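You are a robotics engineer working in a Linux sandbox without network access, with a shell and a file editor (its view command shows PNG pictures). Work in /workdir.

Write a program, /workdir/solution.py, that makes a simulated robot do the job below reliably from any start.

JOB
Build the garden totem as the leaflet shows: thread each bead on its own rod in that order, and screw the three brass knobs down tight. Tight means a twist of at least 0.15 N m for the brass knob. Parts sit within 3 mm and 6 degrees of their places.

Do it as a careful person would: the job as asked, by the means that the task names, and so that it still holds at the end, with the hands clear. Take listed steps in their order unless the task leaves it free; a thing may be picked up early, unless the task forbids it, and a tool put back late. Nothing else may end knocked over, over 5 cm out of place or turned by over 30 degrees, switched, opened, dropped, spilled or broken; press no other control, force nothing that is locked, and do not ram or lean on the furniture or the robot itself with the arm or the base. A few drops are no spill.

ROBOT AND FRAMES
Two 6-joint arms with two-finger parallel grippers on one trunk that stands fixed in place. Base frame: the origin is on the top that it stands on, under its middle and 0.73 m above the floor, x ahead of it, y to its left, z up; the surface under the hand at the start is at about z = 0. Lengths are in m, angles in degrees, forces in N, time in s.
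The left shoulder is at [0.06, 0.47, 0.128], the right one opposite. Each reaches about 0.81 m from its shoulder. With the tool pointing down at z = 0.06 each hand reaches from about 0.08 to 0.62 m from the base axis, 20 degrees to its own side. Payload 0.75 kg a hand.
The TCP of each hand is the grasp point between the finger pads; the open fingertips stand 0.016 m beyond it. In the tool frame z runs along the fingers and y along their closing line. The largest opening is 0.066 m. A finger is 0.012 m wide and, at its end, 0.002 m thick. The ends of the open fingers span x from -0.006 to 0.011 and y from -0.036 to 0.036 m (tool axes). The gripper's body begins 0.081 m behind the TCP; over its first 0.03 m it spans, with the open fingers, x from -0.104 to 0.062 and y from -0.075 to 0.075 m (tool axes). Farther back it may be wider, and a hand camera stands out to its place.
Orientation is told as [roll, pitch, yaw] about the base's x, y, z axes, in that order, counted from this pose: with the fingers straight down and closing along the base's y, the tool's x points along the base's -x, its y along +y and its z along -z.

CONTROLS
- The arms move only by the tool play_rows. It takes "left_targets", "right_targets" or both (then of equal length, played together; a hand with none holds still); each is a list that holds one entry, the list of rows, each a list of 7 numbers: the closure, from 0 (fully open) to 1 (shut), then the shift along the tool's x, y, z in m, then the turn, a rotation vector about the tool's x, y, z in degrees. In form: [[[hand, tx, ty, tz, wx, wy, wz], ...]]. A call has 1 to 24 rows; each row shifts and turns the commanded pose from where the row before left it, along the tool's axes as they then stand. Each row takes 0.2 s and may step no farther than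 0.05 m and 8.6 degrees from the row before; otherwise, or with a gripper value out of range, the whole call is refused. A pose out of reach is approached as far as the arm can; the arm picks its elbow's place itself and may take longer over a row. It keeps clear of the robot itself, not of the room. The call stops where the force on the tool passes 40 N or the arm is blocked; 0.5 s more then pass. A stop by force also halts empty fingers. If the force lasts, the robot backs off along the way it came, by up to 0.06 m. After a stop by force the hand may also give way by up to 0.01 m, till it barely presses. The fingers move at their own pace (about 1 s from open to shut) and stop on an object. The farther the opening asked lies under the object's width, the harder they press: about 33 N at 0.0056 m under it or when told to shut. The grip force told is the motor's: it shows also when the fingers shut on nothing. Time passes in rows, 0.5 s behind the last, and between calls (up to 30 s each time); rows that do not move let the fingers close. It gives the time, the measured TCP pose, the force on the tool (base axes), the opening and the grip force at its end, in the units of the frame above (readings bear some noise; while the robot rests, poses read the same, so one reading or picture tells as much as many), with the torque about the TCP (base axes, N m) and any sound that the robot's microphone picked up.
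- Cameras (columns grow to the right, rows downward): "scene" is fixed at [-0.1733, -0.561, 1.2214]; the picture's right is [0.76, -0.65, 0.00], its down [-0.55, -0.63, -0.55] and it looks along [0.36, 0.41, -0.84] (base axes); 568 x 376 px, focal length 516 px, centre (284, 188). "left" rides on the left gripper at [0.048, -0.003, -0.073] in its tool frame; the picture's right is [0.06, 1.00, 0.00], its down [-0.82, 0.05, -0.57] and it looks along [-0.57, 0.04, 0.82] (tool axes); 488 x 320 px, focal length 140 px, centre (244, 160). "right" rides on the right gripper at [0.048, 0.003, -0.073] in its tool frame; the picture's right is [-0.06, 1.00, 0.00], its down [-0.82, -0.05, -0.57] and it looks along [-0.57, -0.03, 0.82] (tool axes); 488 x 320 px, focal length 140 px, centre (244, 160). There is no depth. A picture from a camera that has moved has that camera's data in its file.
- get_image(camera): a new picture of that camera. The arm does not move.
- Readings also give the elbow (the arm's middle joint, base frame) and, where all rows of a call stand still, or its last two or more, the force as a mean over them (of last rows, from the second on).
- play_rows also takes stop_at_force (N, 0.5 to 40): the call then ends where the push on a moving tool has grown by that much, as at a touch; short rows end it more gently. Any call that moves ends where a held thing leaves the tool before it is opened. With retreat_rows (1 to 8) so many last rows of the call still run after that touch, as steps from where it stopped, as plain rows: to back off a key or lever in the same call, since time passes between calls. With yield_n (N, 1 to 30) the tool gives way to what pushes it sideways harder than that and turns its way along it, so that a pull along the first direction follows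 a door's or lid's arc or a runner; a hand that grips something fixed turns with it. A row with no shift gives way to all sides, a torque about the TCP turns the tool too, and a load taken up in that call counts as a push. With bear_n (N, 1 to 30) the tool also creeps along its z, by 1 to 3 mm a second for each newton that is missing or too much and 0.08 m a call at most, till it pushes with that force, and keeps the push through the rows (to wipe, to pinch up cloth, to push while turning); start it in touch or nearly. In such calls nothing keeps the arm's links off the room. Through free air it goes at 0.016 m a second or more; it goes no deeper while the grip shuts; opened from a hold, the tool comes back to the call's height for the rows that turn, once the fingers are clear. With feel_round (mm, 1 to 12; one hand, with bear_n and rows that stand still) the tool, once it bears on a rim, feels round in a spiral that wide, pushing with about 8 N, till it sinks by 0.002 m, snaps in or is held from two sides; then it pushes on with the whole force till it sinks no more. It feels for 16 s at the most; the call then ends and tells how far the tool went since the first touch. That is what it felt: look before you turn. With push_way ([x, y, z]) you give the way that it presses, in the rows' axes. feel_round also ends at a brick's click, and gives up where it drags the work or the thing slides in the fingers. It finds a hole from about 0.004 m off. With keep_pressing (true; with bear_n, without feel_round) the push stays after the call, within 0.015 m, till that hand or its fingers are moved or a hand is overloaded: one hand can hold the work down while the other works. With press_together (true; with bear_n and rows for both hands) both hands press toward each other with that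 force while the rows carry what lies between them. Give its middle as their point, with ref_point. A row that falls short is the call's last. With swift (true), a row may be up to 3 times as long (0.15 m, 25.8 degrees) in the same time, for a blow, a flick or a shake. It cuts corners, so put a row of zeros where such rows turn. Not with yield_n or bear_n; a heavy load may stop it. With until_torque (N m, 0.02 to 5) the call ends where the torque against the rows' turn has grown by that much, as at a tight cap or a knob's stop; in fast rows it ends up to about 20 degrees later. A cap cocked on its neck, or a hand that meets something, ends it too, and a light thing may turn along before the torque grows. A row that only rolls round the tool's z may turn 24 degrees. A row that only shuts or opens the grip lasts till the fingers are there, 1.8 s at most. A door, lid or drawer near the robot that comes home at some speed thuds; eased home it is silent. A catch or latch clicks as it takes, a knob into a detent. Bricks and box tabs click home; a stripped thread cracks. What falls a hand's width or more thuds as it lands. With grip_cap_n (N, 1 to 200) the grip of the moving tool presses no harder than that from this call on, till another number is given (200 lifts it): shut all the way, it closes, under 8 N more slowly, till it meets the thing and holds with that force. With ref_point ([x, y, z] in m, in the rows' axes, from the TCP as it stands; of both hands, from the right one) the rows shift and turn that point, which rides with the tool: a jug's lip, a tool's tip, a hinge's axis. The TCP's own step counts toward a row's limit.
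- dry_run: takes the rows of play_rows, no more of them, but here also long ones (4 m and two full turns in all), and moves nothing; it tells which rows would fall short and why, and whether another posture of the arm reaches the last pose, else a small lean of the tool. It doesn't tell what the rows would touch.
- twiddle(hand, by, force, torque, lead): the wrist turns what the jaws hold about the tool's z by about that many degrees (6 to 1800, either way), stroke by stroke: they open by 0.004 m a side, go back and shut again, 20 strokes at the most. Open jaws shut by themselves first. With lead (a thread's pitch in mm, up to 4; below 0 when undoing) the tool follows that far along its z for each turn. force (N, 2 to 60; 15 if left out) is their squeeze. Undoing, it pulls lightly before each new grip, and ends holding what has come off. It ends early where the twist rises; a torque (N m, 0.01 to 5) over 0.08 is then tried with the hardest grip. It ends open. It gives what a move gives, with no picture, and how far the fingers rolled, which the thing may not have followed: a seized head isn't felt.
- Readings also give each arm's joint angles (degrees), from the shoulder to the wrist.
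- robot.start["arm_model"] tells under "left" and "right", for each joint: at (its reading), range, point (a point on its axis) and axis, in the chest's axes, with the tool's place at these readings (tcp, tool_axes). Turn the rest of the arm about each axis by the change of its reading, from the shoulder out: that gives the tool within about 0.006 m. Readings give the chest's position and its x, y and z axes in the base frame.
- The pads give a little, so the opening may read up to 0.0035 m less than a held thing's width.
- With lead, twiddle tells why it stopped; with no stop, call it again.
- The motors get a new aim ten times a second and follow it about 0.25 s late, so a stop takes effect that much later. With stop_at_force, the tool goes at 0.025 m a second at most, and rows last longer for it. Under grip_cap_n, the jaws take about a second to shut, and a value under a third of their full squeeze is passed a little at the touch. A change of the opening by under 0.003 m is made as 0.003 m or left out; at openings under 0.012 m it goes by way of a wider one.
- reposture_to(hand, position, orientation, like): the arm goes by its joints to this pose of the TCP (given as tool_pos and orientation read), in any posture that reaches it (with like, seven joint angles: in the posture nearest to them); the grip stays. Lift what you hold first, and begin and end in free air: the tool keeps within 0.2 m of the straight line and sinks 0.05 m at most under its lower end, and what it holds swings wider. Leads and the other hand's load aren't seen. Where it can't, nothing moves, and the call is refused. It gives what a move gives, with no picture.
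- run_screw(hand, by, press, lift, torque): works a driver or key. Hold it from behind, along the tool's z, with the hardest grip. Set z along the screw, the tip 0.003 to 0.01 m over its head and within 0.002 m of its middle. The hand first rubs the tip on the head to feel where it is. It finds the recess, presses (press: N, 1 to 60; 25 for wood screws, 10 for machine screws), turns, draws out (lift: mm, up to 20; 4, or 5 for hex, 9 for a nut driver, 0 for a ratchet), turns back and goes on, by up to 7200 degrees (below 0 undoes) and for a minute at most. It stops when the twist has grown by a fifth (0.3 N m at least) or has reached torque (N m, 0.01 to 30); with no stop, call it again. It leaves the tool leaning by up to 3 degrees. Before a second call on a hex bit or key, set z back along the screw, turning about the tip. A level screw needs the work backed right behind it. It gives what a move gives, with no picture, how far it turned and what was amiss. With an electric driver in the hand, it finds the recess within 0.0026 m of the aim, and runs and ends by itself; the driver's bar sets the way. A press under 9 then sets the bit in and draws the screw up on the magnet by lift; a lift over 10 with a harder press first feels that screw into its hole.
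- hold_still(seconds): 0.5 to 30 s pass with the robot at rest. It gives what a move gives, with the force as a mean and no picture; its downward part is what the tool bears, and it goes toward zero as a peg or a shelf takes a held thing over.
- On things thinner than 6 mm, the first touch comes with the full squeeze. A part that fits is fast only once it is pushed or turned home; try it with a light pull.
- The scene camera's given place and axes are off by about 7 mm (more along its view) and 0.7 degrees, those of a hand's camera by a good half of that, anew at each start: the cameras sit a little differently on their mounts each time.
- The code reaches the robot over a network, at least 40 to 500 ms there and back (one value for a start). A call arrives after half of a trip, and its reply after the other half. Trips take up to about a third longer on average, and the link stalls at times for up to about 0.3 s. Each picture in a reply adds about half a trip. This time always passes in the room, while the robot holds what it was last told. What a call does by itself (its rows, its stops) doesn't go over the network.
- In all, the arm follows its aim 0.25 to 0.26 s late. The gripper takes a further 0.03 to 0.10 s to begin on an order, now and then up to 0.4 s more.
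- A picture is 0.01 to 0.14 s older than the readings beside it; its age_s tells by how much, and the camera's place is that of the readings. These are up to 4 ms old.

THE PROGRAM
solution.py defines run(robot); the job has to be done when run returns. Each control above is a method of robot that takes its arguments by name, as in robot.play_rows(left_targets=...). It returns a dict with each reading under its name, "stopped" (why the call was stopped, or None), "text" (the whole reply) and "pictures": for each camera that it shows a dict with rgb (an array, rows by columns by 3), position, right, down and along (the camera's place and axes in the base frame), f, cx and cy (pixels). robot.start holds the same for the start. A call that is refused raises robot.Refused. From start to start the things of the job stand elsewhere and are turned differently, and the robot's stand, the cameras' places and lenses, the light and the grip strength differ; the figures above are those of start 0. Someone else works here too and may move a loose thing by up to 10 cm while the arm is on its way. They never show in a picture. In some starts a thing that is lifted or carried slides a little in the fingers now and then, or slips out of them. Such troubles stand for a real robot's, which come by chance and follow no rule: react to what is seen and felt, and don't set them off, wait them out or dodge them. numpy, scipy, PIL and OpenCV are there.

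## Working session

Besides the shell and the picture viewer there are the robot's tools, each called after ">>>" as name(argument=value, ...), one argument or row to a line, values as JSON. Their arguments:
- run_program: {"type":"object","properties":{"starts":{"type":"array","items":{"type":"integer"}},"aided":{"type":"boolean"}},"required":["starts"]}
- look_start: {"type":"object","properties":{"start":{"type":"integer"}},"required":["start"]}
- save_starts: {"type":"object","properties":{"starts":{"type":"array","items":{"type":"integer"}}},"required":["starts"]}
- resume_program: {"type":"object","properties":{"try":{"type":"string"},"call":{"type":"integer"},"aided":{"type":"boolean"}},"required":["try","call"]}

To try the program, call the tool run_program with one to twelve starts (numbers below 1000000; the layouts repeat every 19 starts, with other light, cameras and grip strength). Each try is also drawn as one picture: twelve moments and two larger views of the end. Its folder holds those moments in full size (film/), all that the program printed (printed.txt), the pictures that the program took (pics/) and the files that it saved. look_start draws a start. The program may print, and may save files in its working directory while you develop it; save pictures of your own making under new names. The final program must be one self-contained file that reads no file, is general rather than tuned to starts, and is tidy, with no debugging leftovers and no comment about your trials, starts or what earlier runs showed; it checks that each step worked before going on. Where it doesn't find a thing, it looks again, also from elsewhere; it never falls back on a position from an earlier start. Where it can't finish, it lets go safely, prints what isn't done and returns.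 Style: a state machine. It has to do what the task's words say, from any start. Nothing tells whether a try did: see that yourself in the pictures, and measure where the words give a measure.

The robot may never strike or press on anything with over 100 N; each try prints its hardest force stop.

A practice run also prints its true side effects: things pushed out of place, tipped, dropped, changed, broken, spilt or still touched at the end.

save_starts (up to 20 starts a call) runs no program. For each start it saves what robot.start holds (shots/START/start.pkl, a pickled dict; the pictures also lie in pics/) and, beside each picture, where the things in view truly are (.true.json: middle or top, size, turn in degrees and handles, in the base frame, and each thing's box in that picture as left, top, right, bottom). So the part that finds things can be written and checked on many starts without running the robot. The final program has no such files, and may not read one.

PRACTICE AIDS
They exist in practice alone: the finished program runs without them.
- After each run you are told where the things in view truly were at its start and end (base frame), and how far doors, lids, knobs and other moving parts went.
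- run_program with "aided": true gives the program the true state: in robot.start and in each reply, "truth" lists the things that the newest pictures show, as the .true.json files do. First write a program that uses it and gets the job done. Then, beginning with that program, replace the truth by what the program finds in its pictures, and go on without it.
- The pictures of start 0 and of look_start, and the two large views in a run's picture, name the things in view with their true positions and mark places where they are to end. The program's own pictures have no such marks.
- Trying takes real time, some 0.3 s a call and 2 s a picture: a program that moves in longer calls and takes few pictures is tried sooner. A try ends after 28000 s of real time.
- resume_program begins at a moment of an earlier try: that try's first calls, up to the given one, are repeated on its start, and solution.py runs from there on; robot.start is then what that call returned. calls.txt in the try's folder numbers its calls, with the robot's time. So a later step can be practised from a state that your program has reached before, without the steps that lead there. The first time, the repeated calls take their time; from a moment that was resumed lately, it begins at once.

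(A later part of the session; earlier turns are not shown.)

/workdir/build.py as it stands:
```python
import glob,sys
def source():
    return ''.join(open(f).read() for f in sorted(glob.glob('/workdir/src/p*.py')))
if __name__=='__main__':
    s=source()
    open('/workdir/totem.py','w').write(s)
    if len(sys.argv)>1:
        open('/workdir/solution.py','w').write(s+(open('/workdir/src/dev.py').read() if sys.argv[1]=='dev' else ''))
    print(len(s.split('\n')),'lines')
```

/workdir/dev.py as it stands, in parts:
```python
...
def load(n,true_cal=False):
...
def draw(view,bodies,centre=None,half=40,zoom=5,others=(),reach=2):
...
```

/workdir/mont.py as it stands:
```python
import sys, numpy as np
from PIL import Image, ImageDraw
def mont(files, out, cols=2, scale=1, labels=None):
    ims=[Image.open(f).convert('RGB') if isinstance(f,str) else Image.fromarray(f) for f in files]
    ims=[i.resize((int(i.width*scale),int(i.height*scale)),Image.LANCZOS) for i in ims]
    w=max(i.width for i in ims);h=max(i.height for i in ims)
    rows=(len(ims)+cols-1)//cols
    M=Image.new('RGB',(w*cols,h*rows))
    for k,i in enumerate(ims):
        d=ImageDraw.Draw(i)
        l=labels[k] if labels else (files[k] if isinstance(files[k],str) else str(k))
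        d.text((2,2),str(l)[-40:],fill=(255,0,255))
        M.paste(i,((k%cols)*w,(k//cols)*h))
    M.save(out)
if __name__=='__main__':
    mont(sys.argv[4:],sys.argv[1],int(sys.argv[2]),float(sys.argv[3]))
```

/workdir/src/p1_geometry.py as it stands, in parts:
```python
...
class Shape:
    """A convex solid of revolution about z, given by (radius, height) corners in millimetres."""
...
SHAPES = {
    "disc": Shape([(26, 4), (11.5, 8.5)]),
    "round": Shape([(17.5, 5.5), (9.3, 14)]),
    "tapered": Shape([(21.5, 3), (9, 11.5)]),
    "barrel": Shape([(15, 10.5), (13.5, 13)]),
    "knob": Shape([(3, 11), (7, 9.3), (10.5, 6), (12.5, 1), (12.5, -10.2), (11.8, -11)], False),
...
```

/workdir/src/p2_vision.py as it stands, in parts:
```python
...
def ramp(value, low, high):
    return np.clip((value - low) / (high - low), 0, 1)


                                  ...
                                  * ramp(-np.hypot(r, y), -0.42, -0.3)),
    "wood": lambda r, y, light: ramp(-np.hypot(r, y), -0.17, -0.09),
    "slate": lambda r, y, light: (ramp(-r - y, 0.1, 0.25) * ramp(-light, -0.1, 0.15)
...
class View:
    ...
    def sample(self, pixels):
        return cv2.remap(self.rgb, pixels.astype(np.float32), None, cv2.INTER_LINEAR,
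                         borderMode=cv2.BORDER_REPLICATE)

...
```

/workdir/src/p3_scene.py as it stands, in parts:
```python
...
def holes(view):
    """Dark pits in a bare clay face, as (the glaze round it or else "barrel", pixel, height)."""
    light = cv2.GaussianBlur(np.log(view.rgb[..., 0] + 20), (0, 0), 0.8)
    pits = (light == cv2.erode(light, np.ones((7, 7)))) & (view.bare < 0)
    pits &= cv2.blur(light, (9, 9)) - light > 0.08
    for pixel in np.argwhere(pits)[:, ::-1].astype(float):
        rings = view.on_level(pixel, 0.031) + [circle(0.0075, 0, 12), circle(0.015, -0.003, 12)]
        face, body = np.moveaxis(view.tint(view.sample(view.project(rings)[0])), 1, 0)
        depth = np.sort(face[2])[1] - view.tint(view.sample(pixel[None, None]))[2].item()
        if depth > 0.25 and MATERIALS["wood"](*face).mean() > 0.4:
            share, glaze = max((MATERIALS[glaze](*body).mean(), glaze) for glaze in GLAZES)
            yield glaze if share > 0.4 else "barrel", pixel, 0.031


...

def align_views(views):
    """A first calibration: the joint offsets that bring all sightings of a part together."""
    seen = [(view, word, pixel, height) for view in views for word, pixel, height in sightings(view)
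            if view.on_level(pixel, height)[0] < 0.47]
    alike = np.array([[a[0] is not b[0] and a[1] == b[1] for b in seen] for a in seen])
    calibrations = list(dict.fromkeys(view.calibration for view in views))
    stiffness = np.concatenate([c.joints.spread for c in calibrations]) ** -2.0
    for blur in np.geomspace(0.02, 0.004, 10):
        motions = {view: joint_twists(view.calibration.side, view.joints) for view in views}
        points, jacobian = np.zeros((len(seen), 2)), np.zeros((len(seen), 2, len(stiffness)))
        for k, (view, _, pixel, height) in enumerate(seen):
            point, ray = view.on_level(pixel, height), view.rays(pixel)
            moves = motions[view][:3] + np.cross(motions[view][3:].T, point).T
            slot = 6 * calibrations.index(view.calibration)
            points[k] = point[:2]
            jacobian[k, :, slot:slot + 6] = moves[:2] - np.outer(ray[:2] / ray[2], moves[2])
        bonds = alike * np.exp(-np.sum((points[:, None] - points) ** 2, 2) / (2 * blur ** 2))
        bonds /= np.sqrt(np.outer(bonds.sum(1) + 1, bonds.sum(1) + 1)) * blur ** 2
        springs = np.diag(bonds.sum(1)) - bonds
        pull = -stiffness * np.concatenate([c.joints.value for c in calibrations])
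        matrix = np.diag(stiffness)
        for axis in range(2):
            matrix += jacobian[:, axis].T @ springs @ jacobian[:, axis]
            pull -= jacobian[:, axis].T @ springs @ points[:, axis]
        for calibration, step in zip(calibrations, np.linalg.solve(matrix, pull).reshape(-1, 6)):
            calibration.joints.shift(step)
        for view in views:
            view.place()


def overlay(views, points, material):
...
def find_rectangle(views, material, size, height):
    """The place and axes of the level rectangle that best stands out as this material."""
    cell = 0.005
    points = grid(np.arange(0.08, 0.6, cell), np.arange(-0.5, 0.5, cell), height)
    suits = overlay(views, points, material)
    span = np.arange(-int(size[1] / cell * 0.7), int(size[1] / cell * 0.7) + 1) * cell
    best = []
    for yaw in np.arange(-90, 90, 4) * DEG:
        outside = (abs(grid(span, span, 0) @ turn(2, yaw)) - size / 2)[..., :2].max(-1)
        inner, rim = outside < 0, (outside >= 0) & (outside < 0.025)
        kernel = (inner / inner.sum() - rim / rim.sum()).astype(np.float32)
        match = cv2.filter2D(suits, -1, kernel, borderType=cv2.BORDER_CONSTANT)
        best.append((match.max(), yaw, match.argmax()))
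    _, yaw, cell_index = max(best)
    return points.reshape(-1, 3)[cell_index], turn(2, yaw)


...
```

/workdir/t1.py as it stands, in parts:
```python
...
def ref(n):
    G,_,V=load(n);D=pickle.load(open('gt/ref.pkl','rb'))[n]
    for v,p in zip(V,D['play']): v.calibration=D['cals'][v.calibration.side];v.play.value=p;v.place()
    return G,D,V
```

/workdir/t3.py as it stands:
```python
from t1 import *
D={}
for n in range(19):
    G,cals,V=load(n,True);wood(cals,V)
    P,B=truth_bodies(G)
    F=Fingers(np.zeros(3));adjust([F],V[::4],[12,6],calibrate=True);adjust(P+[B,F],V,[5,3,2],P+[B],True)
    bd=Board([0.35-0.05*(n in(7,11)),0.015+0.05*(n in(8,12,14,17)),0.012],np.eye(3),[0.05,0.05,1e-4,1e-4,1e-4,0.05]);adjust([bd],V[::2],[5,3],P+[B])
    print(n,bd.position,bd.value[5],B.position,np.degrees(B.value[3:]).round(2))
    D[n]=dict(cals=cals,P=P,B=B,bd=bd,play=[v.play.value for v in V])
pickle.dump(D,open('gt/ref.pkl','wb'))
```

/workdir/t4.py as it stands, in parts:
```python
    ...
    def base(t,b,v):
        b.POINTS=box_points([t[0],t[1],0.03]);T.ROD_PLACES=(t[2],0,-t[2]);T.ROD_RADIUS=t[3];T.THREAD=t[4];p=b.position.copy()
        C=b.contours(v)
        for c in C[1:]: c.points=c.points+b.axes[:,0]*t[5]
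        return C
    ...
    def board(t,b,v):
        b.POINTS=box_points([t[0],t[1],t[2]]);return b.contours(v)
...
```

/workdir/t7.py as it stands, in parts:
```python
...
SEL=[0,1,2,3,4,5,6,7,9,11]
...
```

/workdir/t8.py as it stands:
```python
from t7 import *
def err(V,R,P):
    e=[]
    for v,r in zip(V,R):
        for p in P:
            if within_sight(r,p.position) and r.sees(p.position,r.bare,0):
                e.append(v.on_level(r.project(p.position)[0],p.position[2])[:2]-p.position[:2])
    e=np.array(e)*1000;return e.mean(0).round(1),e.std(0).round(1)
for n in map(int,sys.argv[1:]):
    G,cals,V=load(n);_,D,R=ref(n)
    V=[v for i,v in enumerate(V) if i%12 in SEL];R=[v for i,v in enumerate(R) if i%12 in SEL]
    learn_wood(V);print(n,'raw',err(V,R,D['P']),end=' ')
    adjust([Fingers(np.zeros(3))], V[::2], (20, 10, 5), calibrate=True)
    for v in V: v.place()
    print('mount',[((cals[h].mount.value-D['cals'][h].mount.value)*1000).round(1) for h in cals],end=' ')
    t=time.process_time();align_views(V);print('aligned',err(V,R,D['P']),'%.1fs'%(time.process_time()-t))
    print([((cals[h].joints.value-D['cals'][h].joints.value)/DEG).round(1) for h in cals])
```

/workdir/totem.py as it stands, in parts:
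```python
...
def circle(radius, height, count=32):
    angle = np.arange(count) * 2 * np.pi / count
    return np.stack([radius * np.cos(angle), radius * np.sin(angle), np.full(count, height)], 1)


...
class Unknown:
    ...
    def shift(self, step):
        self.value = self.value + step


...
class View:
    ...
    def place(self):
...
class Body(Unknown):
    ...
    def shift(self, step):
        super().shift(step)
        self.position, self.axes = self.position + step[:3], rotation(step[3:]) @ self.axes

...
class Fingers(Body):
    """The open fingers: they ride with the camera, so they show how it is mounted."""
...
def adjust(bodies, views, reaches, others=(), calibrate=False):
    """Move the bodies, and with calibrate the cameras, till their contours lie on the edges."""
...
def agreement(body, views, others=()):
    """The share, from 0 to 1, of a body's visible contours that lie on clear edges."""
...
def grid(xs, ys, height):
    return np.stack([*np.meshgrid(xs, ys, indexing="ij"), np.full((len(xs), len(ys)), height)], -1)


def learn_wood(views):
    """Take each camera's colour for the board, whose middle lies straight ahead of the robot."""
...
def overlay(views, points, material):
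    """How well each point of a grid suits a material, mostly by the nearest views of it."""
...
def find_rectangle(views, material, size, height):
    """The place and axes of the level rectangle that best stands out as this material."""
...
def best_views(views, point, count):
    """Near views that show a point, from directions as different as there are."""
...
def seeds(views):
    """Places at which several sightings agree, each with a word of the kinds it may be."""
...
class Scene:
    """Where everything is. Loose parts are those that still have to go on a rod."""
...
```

View /workdir/v/m.png

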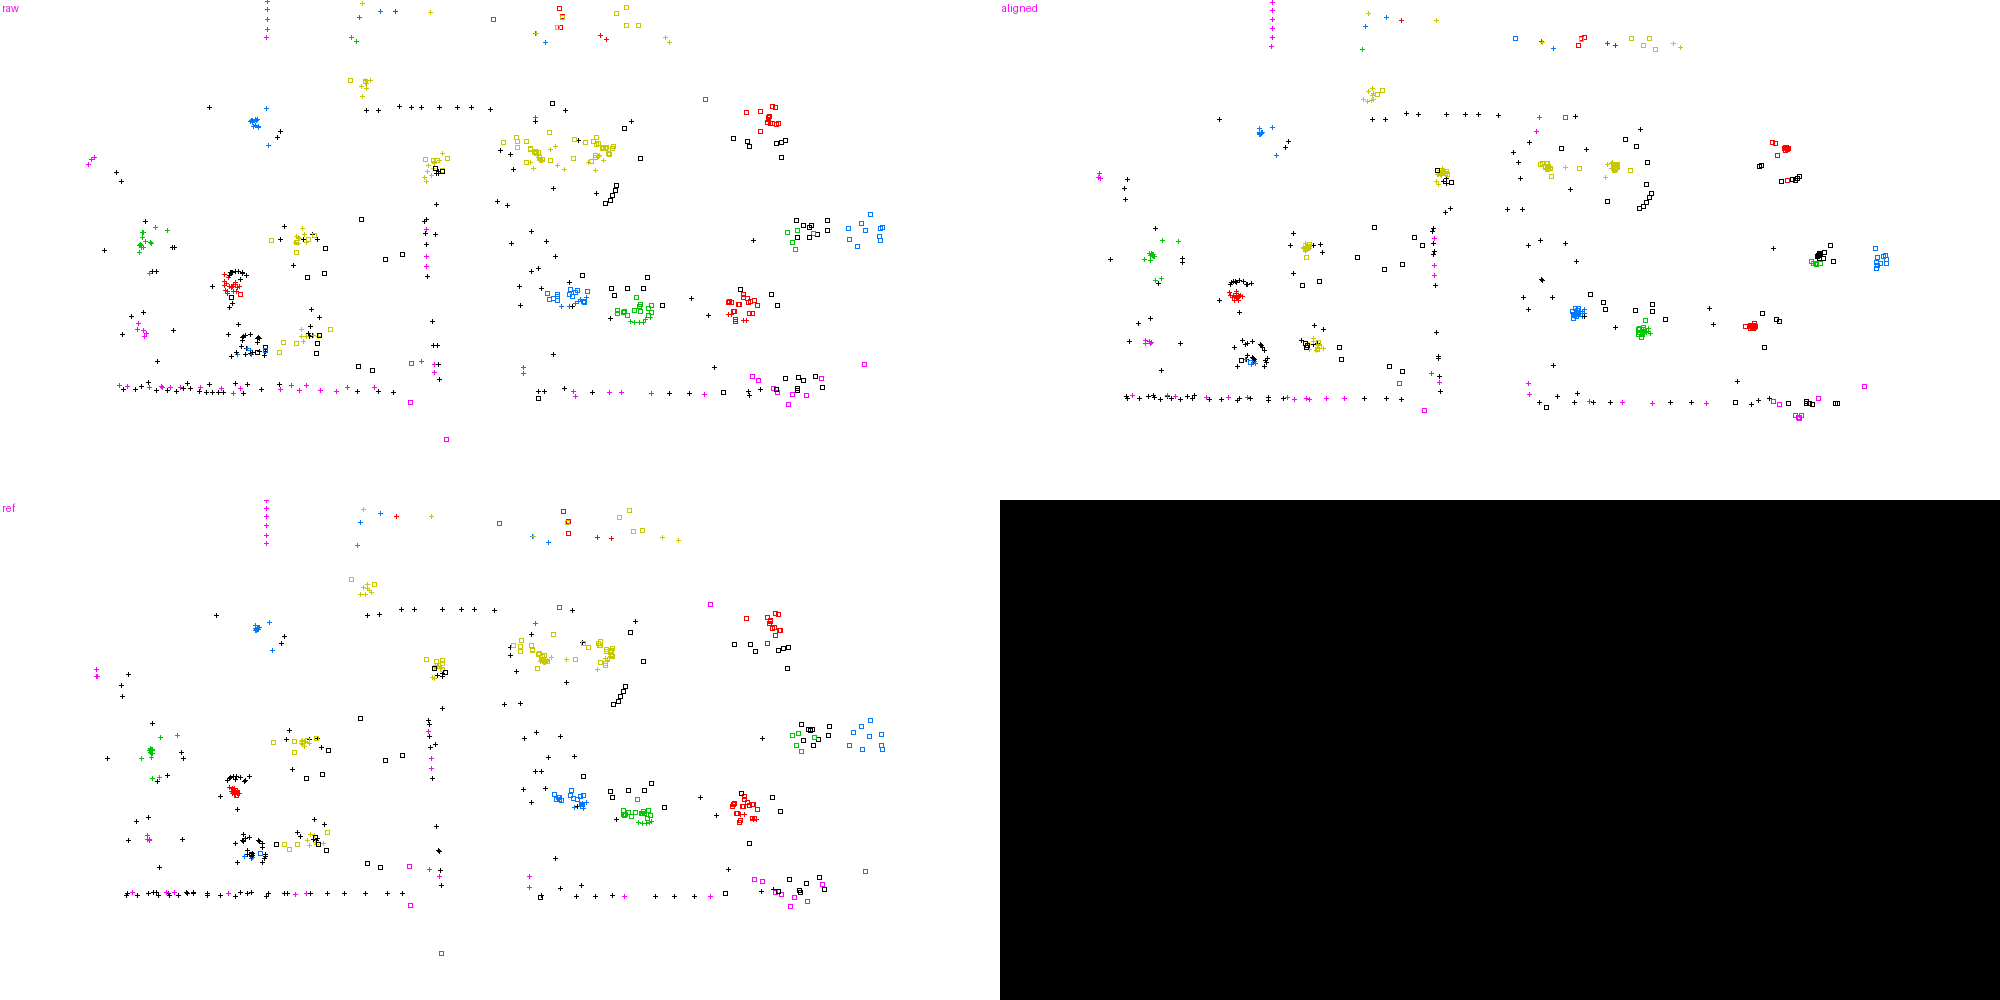

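```bash
cd /workdir && python - <<'E'
s=open('t3.py').read()
s=s.replace("F=Fingers(np.zeros(3));adjust([F],V[::4],[12,6],calibrate=True);","F=Fingers(np.zeros(3));J={h:cals[h].joints.value for h in cals};adjust([F],V[::4],[12,6],calibrate=True);[cals[h].joints.shift(J[h]) for h in cals];[v.place() for v in V];")
open('t3.py','w').write(s)
s=open('src/p3_scene.py').read()
s=s.replace('[circle(0.0075, 0, 12), circle(0.015, -0.003, 12)]','[circle(0.0075, 0), circle(0.015, -0.003)]')
s=s.replace('''        align_views(views)
''','''        for view in views:
            view.place()
        align_views(views)
''')
open('src/p3_scene.py','w').write(s)
E
python build.py; python t3.py > /dev/null; python t8.py 3 0 1 5 6 7 | grep -o "raw.*mount\|aligned.*" | paste - -; python t7.py 3 0 1 2>&1 | cut -c1-600
```

```text
798 lines
raw (array([ 5.9, 11. ]), array([13.8, 11.4])) mount	aligned (array([ 0.9, -1.3]), array([1.5, 1.9])) 1.0s
raw (array([-9.6,  5.4]), array([11.6, 18.2])) mount	aligned (array([-2.3,  1. ]), array([0.9, 1.4])) 1.0s
raw (array([11.5,  6.8]), array([ 9.7, 11.1])) mount	aligned (array([-5.3,  0.2]), array([2. , 1.3])) 1.3s
raw (array([-14. ,  -7.6]), array([ 9. , 11.4])) mount	aligned (array([5.2, 3.4]), array([2.8, 1.3])) 1.2s
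raw (array([-1. ,  6.5]), array([15.9, 12.7])) mount	aligned (array([-2.6,  0.2]), array([1.3, 1.9])) 1.3s
raw (array([6.6, 9.9]), array([11.5, 11.8])) mount	aligned (array([ 0.3, -1.2]), array([0.8, 0.9])) 1.4s
numpy/_core/fromnumeric.py:3860: RuntimeWarning: Mean of empty slice.
  return _methods._mean(a, axis=axis, dtype=dtype,
numpy/_core/_methods.py:144: RuntimeWarning: invalid value encountered in scalar divide
  ret = ret.dtype.type(ret / rcount)
numpy/_core/_methods.py:222: RuntimeWarning: Degrees of freedom <= 0 for slice
  ret = _var(a, axis=axis, dtype=dtype, out=out, ddof=ddof,
numpy/_core/_methods.py:180: RuntimeWarning: invalid value encountered in divide
  arrmean = um.true_divide(arrmean, div, out=arrmean,
numpy/_core/_methods.py:214: RuntimeWarning: invalid value encountered in scalar divide
  ret = ret.dtype.type(ret / rcount)
3 17s base [ 6.8 -5. ] -0.4 err nan nan leaf [41. -7.] 1.6 0.05 knobs [0, 0, 0] [(0.33, 'blue barrel'), (0.34, 'blue tapered')] ['green barrel'] [('white disc', [10.0, -4.0, -4.0], 0, 0), ('brown disc', [5.0, -7.0, -2.0], 0, 0), ('green disc', [11.0, -2.0, -9.0], 0, 0), ('brown tapered', [5.0, -6.0, -5.0], 0, 0), ('white tapered', [9.0, -2.0, -9.0], 0, 0), ('yellow disc', [8.0, -6.0, -3.0], 0, 0), ('blue tapered', [2.0, -7.0, 6.0], 0, 23), ('blue disc', [16.0, -4.0, -5.0], 0, 22), ('blue round', [4.0, -7.0, -1.0], 0, 0), ('brown round', [10.0, -4.0, -8.0], 0, 0), ('white round', [4.0, -6.0, -6
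0 16s base [-3.7  2.8] -0.2 err [-3.5 -1.1 -7.4] [0. 0. 0.] leaf [ 38. -20.] 1.5 0.07 knobs [0] [(0.26, 'brass knob'), (0.53, 'blue round')] ['yellow barrel', 'blue barrel', 'yellow disc', 'brown disc', 'green barrel', 'brass knob', 'brass knob'] [('blue disc', [-3.0, 3.0, -3.0], 0, 0), ('white tapered', [-3.0, 4.0, -0.0], 0, 0), ('green disc', [-2.0, 4.0, -1.0], 0, 0), ('brown tapered', [-6.0, 0.0, -3.0], 0, 0), ('white round', [-5.0, 1.0, -7.0], 0, 0), ('white disc', [-2.0, 4.0, -1.0], 0, 0), ('blue round', [-4.0, -1.0, -6.0], 70, 0), ('green round', [-4.0, 2.0, -7.0], 0, 0), ('brown round',
1 25s base [-3.6 -4.5] -0.2 err [-0.1 -3.3 -7.3] [0.5 0.3 0.4] leaf [41.  1.] -1.4 0.05 knobs [0, 0, 0] [(0.31, 'yellow barrel'), (0.34, 'white round')] ['green barrel'] [('yellow disc', [-6.0, -6.0, 0.0], 0, 0), ('brown tapered', [-8.0, -4.0, 2.0], 0, 0), ('blue disc', [-1.0, -6.0, -5.0], 0, 0), ('brown disc', [-8.0, -7.0, 2.0], 0, 0), ('blue round', [449.0, 109.0, -12.0], 0, 0), ('blue tapered', [-10.0, -6.0, 8.0], 0, 13), ('brown round', [-2.0, -5.0, -4.0], 73, 0), ('green round', [-6.0, -4.0, 2.0], 0, 0), ('white disc', [1.0, -5.0, -8.0], 32, 32), ('white round', [-9.0, -3.0, 7.0], 0, 0), 
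```

```bash
cd /workdir && cat > t9.py <<'E'
from t7 import *
n=3
G,cals,V=load(n);V=[v for i,v in enumerate(V) if i%12 in SEL]
Scene.refine=lambda s,v:None
S=Scene(V)
print(S.board.position,S.board.axes[0],S.base.position,G['base']['centre'])
for p in S.loose:
    g=G['parts'].get(p.kind)
    print(p.kind,((p.position-g['centre'])*1000).round(0) if g else p.position,round(p.tilt/DEG),round(agreement(p,best_views(V,p.position,3)),2))
print([(w,p.round(3)[:2].tolist()) for w,p in seeds(V)])
E
python t9.py
```

```text
[ 0.4504 -0.1247  0.012 ] [ 0.9994 -0.0346  0.    ] [0.3106 0.0138 0.0411] [0.31, 0.015, 0.101]
brass knob [ 0.4723 -0.0614  0.024 ] 0 0.87
white disc [ 2. -4.  1.] 0 0.83
brown disc [-1. -1. -1.] 0 0.82
brass knob [0.5137 0.0604 0.0218] 0 0.7
green disc [ 5. -1. -6.] 0 0.48
brown tapered [-1.  0. -2.] 0 0.74
white tapered [ 4. -4. -9.] 0 0.35
brass knob [0.513  0.0083 0.0216] 0 0.72
yellow tapered [0.4423 0.1805 0.0252] 0 0.74
yellow disc [ 1. -3.  1.] 0 0.69
blue tapered [-3. -1.  6.] 0 0.38
blue disc [ 8. -3. -3.] 0 0.24
blue round [-1. -1. -1.] 0 0.58
brown round [ 4. -4. -7.] 0 0.33
white round [-1. -0. -7.] 0 0.42
green round [ 2. -1. -9.] 0 0.29
yellow barrel [ 3. -2.  1.] 87 0.58
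blue barrel [ 307. -282.    5.] 67 0.33
[('green', [0.259, -0.155]), ('green', [0.35, 0.346]), ('green', [0.336, -0.163]), ('blue', [0.339, -0.364]), ('blue', [0.501, 0.297]), ('blue', [0.258, 0.264]), ('blue', [0.388, -0.377]), ('blue', [0.568, -0.022]), ('blue', [0.74, 0.027]), ('brown', [0.286, -0.238]), ('brown', [0.354, 0.264]), ('brown', [0.422, -0.276]), ('brown', [0.566, -0.083]), ('brown', [0.775, 0.006]), ('yellow', [0.422, 0.025]), ('yellow', [0.442, 0.181]), ('yellow', [0.47, -0.062]), ('yellow', [0.507, 0.008]), ('yellow', [0.19, 0.266]), ('yellow', [0.509, 0.063]), ('yellow', [0.569, -0.151]), ('barrel', [0.341, -0.166]), ('barrel', [0.264, 0.265]), ('barrel', [0.207, 0.267]), ('barrel', [0.37, 0.246]), ('barrel', [0.207, 0.241]), ('barrel', [0.204, -0.08]), ('barrel', [0.427, 0.221]), ('barrel', [0.228, -0.226]), ('barrel', [0.389, 0.025]), ('white', [0.413, 0.252]), ('white', [0.221, -0.266]), ('white', [0.262, 0.332]), ('white', [0.59, 0.227]), ('white', [0.559, 0.228]), ('white', [0.208, 0.303]), ('white', [0.617, 0.227])]
```

```bash
cd /workdir && cat > t9.py <<'E'
from t7 import *
ims=[]
for n in (3,0,1,11):
    G,D,V=ref(n);V=[v for i,v in enumerate(V) if i%12 in SEL];learn_wood(V)
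    pts=grid(np.arange(0.08,0.6,0.005),np.arange(-0.5,0.5,0.005),0.012)
    for m in('wood','slate'):
        ims.append((overlay(V,pts,m)*255).astype(np.uint8)[::-1,::-1].copy())
    print(find_rectangle(V,'wood',BOARD_SIZE,0.012)[0])
mont([np.dstack([i]*3) for i in ims],'v/m.png',4,2,list('abcdefgh'))
E
python t9.py
```

```text
[ 0.455 -0.125  0.012]
[ 0.36  -0.135  0.012]
[ 0.355 -0.145  0.012]
[0.3   0.015 0.012]
```

View /workdir/v/m.png

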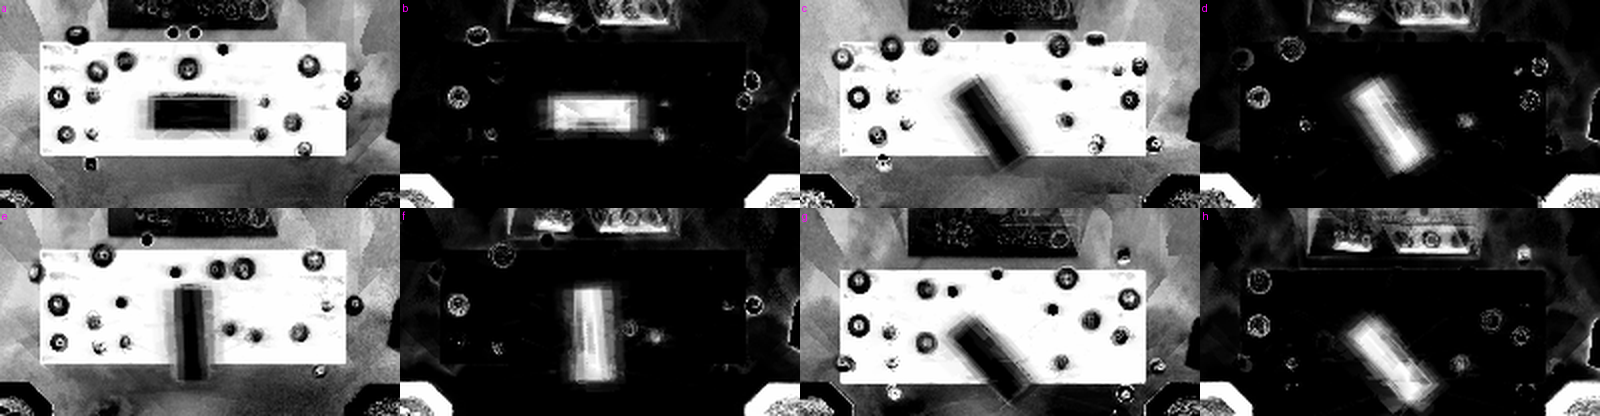

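```bash
cd /workdir && python - <<'E'
s=open('src/p2_vision.py').read()
s=s.replace('ramp(-np.hypot(r, y), -0.17, -0.09),','ramp(r + y, -0.17, -0.07) * ramp(-np.hypot(r, y), -0.22, -0.12),')
open('src/p2_vision.py','w').write(s)
s=open('src/p3_scene.py').read()
s=s.replace('cv2.BORDER_CONSTANT','cv2.BORDER_REPLICATE').replace('np.arange(0.08, 0.6, cell), np.arange(-0.5, 0.5, cell)','np.arange(0.05, 0.62, cell), np.arange(-0.55, 0.55, cell)')
open('src/p3_scene.py','w').write(s)
E
python build.py; (python t7.py 0 1 2 3 4 5 6 7 8 9 > a.txt 2>&1 & python t7.py 10 11 12 13 14 15 16 17 18 > b.txt 2>&1; wait); cat a.txt b.txt | cut -c1-420
```

```text
798 lines
0 18s base [-3.7 -0.2] -0.2 err [-2.2  1.1 -0.8] [0.5 0.3 0.5] leaf [47.  3.] 1.3 0.29 knobs [0, 0, 0] [(0.31, 'yellow barrel'), (0.52, 'blue round')] ['blue barrel', 'green barrel'] [('blue tapered', [-5.0, -2.0, -1.0], 0, 0), ('brown tapered', [-5.0, -3.0, -1.0], 0, 0), ('white round', [-5.0, -1.0, -1.0], 0, 0), ('yellow disc', [-4.0, -2.0, -1.0], 0, 0), ('green round', [-4.0, -1.0, -1.0], 0, 0), ('brown disc', [-4
1 26s base [-3.9 -1. ] -0.3 err [-1.3 -1.6 -0.7] [0.8 0.9 0.8] leaf [45.  2.] 1.6 0.28 knobs [0, 0, 0] [(0.33, 'yellow barrel'), (0.4, 'white round')] ['blue barrel', 'green barrel'] [('brown tapered', [-8.0, -1.0, -0.0], 0, 0), ('yellow disc', [-5.0, -3.0, -1.0], 0, 0), ('brown disc', [-7.0, -4.0, -1.0], 0, 0), ('blue tapered', [-9.0, -5.0, -0.0], 0, 13), ('green round', [-6.0, -1.0, 0.0], 0, 0), ('brown round', [-2
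2 15s base [ 3.1 -0.3] -0.2 err [ 2.6 -1.1 -0.4] [0.9 1.3 0.2] leaf [46.  1.] 2.0 0.27 knobs [0, 0, 0] [(0.5, 'blue round'), (0.62, 'brown round')] ['white round', 'yellow barrel', 'blue barrel', 'green barrel'] [('blue disc', [5.0, 0.0, -0.0], 0, 0), ('green disc', [4.0, 1.0, -0.0], 0, 0), ('yellow tapered', [4.0, -0.0, -0.0], 0, 0), ('brown round', [4.0, 1.0, -1.0], 0, 0)]
3 11s base [ 1.9 -3.8] -0.3 err [ 0.8 -3.5 -0.5] [1.3 0.7 0.2] leaf [46.  1.] 1.7 0.28 knobs [0, 0, 40] [(0.54, 'green round'), (0.57, 'blue round')] ['blue barrel', 'green barrel'] [('white disc', [3.0, -3.0, -0.0], 0, 0), ('brown disc', [0.0, -5.0, -1.0], 0, 0), ('green disc', [4.0, -3.0, -0.0], 0, 0), ('white tapered', [3.0, -3.0, 0.0], 0, 0), ('yellow disc', [2.0, -5.0, -1.0], 0, 0), ('blue tapered', [-1.0, -6.0,
numpy/_core/fromnumeric.py:3860: RuntimeWarning: Mean of empty slice.
  return _methods._mean(a, axis=axis, dtype=dtype,
numpy/_core/_methods.py:144: RuntimeWarning: invalid value encountered in scalar divide
  ret = ret.dtype.type(ret / rcount)
numpy/_core/_methods.py:222: RuntimeWarning: Degrees of freedom <= 0 for slice
  ret = _var(a, axis=axis, dtype=dtype, out=out, ddof=ddof,
numpy/_core/_methods.py:180: RuntimeWarning: invalid value encountered in divide
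  arrmean = um.true_divide(arrmean, div, out=arrmean,
numpy/_core/_methods.py:214: RuntimeWarning: invalid value encountered in scalar divide
  ret = ret.dtype.type(ret / rcount)
4 8s base [4.5 3.9] 0.9 err nan nan leaf [46.  1.] -0.7 0.21 knobs [0, 0, 34] [(0.38, 'green barrel'), (0.44, 'brown round')] ['blue barrel'] [('white disc', [2.0, 8.0, -0.0], 0, 0), ('brown disc', [8.0, 3.0, -0.0], 0, 0), ('blue tapered', [6.0, 3.0, -1.0], 0, 0), ('blue disc', [3.0, 5.0, -1.0], 0, 0), ('white round', [7.0, 1.0, -0.0], 0, 0), ('green disc', [1.0, 6.0, -1.0], 0, 0), ('brown tapered', [6.0, 2.0, -1.0],
5 9s base [6.4 3.2] 0.3 err nan nan leaf [41. 25.] -1.7 0.24 knobs [0, 0, 0] [(0.44, 'brown round'), (0.46, 'white round')] ['yellow barrel', 'blue barrel', 'green barrel'] [('blue disc', [4.0, 6.0, -1.0], 0, 0), ('green disc', [4.0, 5.0, -1.0], 0, 0), ('blue tapered', [7.0, 2.0, -0.0], 0, 0), ('white tapered', [4.0, 5.0, -0.0], 0, 0), ('yellow disc', [8.0, 3.0, -0.0], 0, 0), ('brown disc', [9.0, 2.0, -0.0], 0, 0), (
6 13s base [-4.5 -0.9] 0.4 err [-2.1 -1.9 -0.6] [0.3 0.8 0.2] leaf [45.  2.] -1.6 0.3 knobs [0, 0, 0] [(0.34, 'yellow barrel'), (0.46, 'white round')] ['blue barrel', 'green barrel'] [('blue disc', [-5.0, 1.0, -1.0], 0, 0), ('green disc', [-5.0, 1.0, -1.0], 0, 0), ('white tapered', [-6.0, 1.0, 0.0], 0, 0), ('white disc', [-5.0, 0.0, -0.0], 0, 0), ('brown round', [-5.0, 1.0, -1.0], 0, 0), ('yellow barrel', [-5.0, -1.0
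7 23s base [ 1.1 -0.9] -0.2 err [ 0.9 -1.1 -0.5] [0.3 1.3 0.3] leaf [ 49. -13.] -2.8 0.28 knobs [0, 0, 0] [(0.28, 'blue barrel'), (0.33, 'yellow barrel')] ['green barrel'] []
8 12s base [3.1 4. ] 0.6 err nan nan leaf [50.  1.] -1.5 0.23 knobs [0, 0, 0] [(0.37, 'white tapered'), (0.43, 'green round')] ['white round', 'yellow barrel', 'blue barrel', 'green barrel'] [('white disc', [1.0, 5.0, 0.0], 0, 0), ('blue disc', [0.0, 7.0, -0.0], 0, 0), ('green disc', [-1.0, 6.0, -0.0], 0, 0), ('brown tapered', [7.0, 1.0, -1.0], 0, 0), ('blue tapered', [8.0, 4.0, -1.0], 0, 0), ('yellow tapered', [4.0,
9 7s base [ 0.8 -1.5] 0.3 err [ 1.  -1.7 -0.4] [1.  1.2 0.3] leaf [47.  3.] -2.2 0.25 knobs [0, 0, 48] [(0.51, 'blue round'), (0.58, 'yellow tapered')] ['yellow barrel', 'blue barrel', 'green barrel'] [('blue round', [1.0, -2.0, 2.0], 84, 0)]
numpy/_core/fromnumeric.py:3860: RuntimeWarning: Mean of empty slice.
  return _methods._mean(a, axis=axis, dtype=dtype,
numpy/_core/_methods.py:144: RuntimeWarning: invalid value encountered in scalar divide
  ret = ret.dtype.type(ret / rcount)
numpy/_core/_methods.py:222: RuntimeWarning: Degrees of freedom <= 0 for slice
  ret = _var(a, axis=axis, dtype=dtype, out=out, ddof=ddof,
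numpy/_core/_methods.py:180: RuntimeWarning: invalid value encountered in divide
  arrmean = um.true_divide(arrmean, div, out=arrmean,
numpy/_core/_methods.py:214: RuntimeWarning: invalid value encountered in scalar divide
  ret = ret.dtype.type(ret / rcount)
10 13s base [8.7 0.3] 0.1 err nan nan leaf [45.  3.] -2.1 0.26 knobs [0, 0, 0] [(0.48, 'white round'), (0.52, 'green round')] ['yellow barrel', 'blue barrel', 'green barrel'] [('blue disc', [9.0, 1.0, -1.0], 0, 0), ('green disc', [8.0, 1.0, -0.0], 0, 0), ('brown disc', [9.0, -0.0, -1.0], 0, 0), ('white disc', [9.0, 1.0, -0.0], 0, 0), ('brown tapered', [9.0, -0.0, -1.0], 0, 0), ('brown round', [9.0, 1.0, -0.0], 0, 0),
11 12s base [-0. -3.] 0.2 err [ 0.6 -2.4 -0.5] [0.5 0.8 0.2] leaf [44.  2.] 2.1 0.25 knobs [0, 0, 0] [(0.39, 'green barrel'), (0.45, 'brown round')] ['white round', 'yellow barrel', 'blue barrel'] [('brown tapered', [-1.0, -4.0, -1.0], 0, 0), ('brown disc', [-0.0, -5.0, -1.0], 0, 0), ('blue tapered', [0.0, -4.0, -1.0], 0, 0), ('yellow disc', [1.0, -4.0, -1.0], 0, 0), ('brown round', [0.0, -3.0, 0.0], 66, 0), ('blue r
12 13s base [ 0.5 -0.9] -0.5 err [ 0.4 -1.  -0.6] [2.2 1.4 0.3] leaf [ 33. -27.] 0.6 0.24 knobs [0, 0, 0] [(0.38, 'white round'), (0.44, 'white tapered')] ['yellow barrel', 'blue barrel', 'green barrel'] [('blue round', [-1.0, -4.0, 1.0], 90, 0)]
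13 15s base [-2.   2.9] 0.5 err [-2.   1.8 -0.2] [0.4 0.5 0.4] leaf [39. 19.] -0.7 0.26 knobs [0, 0, 0] [(0.27, 'blue barrel'), (0.53, 'blue round')] ['yellow barrel', 'green barrel'] [('blue disc', [-4.0, 5.0, -1.0], 0, 0), ('green disc', [-4.0, 4.0, -1.0], 0, 0), ('white disc', [-4.0, 4.0, -0.0], 0, 0), ('white tapered', [-5.0, 4.0, 0.0], 0, 0), ('yellow tapered', [-3.0, 4.0, -1.0], 0, 0), ('blue round', [-3.0, 2.0
14 18s base [-0.3 -0.3] 0.1 err [-0.1 -0.3 -0.3] [0.4 1.  0.2] leaf [49. 22.] -2.9 0.13 knobs [0, 0, 0] [(0.42, 'white round'), (0.57, 'blue round')] ['yellow barrel', 'blue barrel', 'green barrel'] []
15 14s base [1.6 3.3] 0.9 err nan nan leaf [44.  1.] -0.4 0.27 knobs [0, 0, 10] [(0.42, 'white round'), (0.46, 'brown round')] ['yellow barrel', 'blue barrel', 'green barrel'] [('white disc', [-4.0, 7.0, 0.0], 0, 0), ('green disc', [-6.0, 6.0, -0.0], 0, 0), ('blue disc', [-6.0, 9.0, -0.0], 0, 0), ('blue tapered', [3.0, 4.0, -0.0], 0, 0), ('brown tapered', [3.0, 3.0, -1.0], 0, 0), ('blue round', [5.0, 4.0, -0.0], 0, 0
16 24s base [ 1.2 -3.1] -0.0 err [ 1.4 -2.4 -0.4] [0.4 0.7 0.2] leaf [46.  3.] 1.2 0.31 knobs [0, 0, 0] [(0.58, 'green round'), (0.63, 'brass knob')] ['yellow barrel', 'blue barrel', 'green barrel'] [('brown disc', [1.0, -6.0, -1.0], 0, 0), ('brown tapered', [0.0, -4.0, -1.0], 0, 0), ('blue tapered', [1.0, -4.0, -1.0], 0, 0), ('yellow disc', [2.0, -4.0, -1.0], 0, 0), ('blue round', [1.0, -5.0, -1.0], 0, 0), ('white r
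17 30s base [-1.5 -1.2] -1.0 err [ 0.8 -1.  -0.4] [0.9 1.2 0.3] leaf [ 48. -16.] 0.1 0.31 knobs [0, 0, 26] [(0.45, 'white tapered'), (0.5, 'white round')] ['yellow barrel', 'blue barrel', 'green barrel'] [('brown disc', [-5.0, -4.0, -0.0], 0, 0), ('brown tapered', [-7.0, -2.0, -0.0], 0, 0), ('blue tapered', [-4.0, -3.0, 0.0], 0, 0), ('yellow disc', [-3.0, -4.0, -0.0], 0, 0), ('blue round', [-5.0, -3.0, 0.0], 0, 0), (
18 14s base [0.8 0.7] 0.7 err [ 1.6  0.4 -0.6] [0.9 1.7 0.6] leaf [45.  3.] -1.5 0.24 knobs [0, 73, 33] [(0.48, 'green round'), (0.52, 'brown round')] ['yellow barrel', 'blue barrel', 'green barrel'] []
```

```bash
cd /workdir && cat > t9.py <<'E'
from t7 import *
ims=[];lab=[]
for n in (0,3,5,10,15):
    G,D,V=ref(n);learn_wood(V)
    for p in D['P']:
        if 'barrel' in p.kind:
            for v in best_views(V,p.position,2):
                ims.append(draw(v,[],p.position,18,5));ims.append(draw(v,[p],p.position,18,5));lab+=['%d %.2f'%(n,agreement(p,[v])),'']
mont(ims[:50],'v/m.png',10,1,lab[:50])
E
python t9.py
```

```text
(no output)
```

View /workdir/v/m.png

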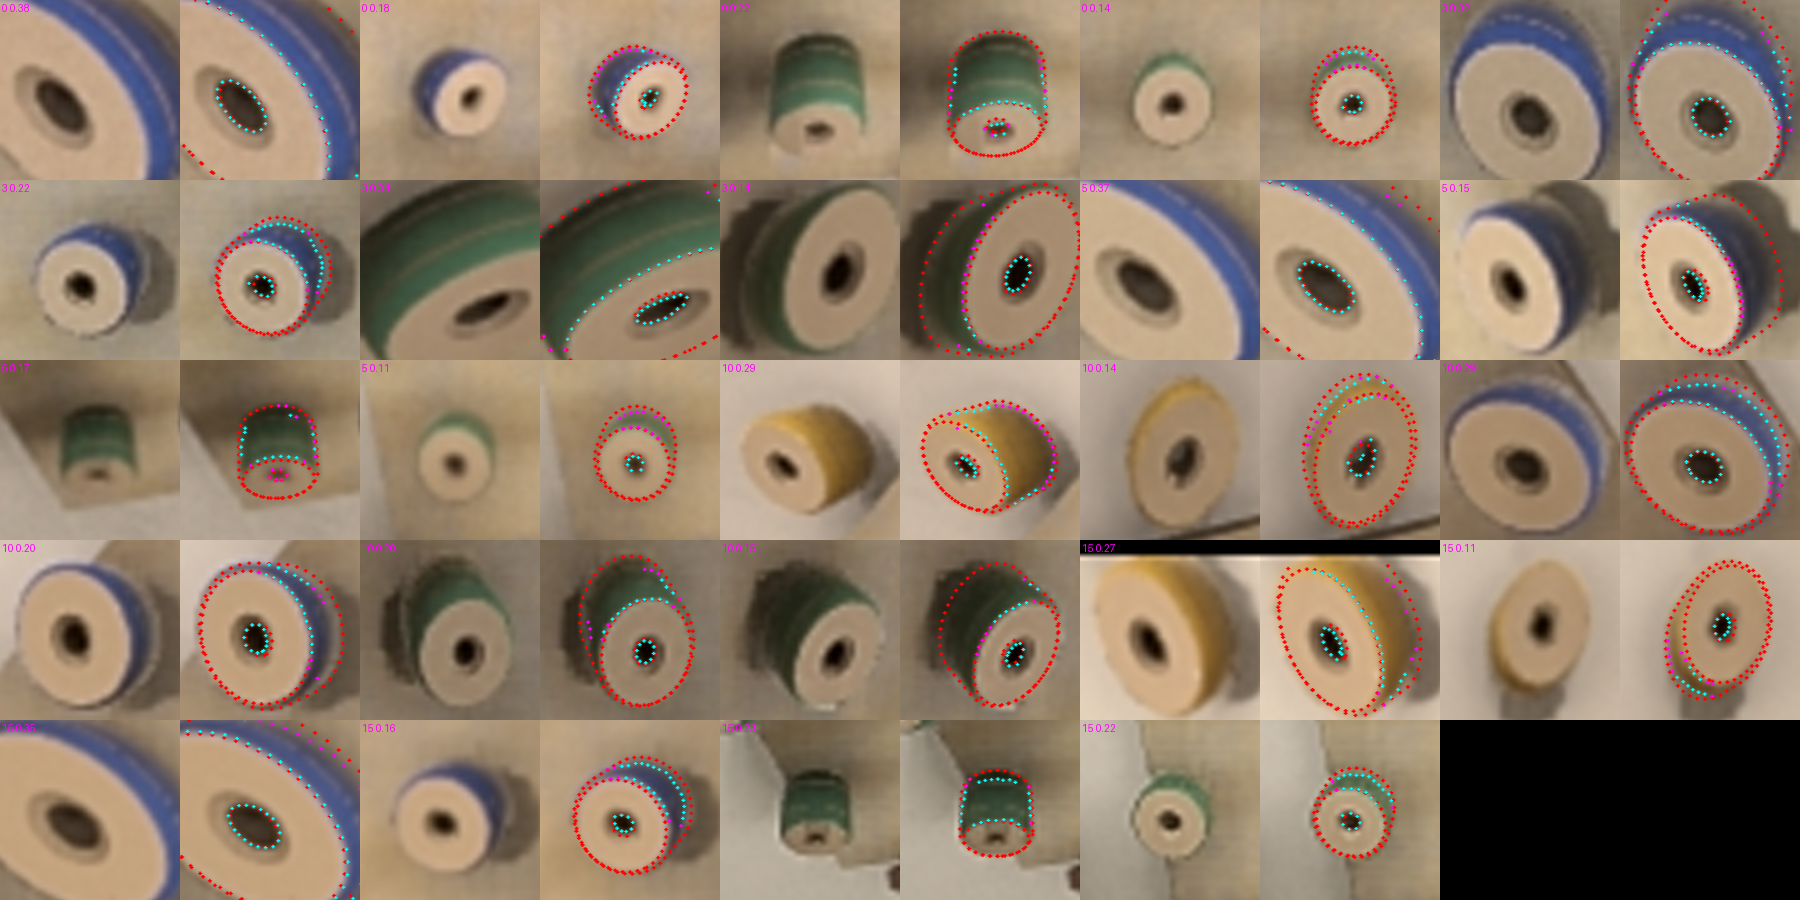

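```bash
cd /workdir && python - <<'E'
s=open('src/p1_geometry.py').read()
s=s.replace('Shape([(26, 4), (11.5, 8.5)])','Shape([(26, 3.8), (12.1, 8.5)])').replace('Shape([(17.5, 5.5), (9.3, 14)])','Shape([(17.3, 5), (9.2, 14)])').replace('Shape([(21.5, 3), (9, 11.5)])','Shape([(21.5, 3.1), (9.1, 11.4)])').replace('Shape([(15, 10.5), (13.5, 13)])','Shape([(15, 5), (13.6, 13)])')
open('src/p1_geometry.py','w').write(s)
E
python - <<'E'
import glob,cv2,numpy as np
from mont import mont
fs=sorted(glob.glob('/workdir/runs/011_start3/pics/1*_right.png'))+sorted(glob.glob('/workdir/runs/015_start3/pics/*_right.png'))[1:3]
ims=[cv2.resize(cv2.imread(f)[70:190,184:304,::-1],None,fx=3.5,fy=3.5,interpolation=cv2.INTER_CUBIC) for f in fs[:8]]
mont(ims,'/workdir/v/m.png',4,1,[f[-14:] for f in fs[:8]])
E
```

```text
(no output)
```

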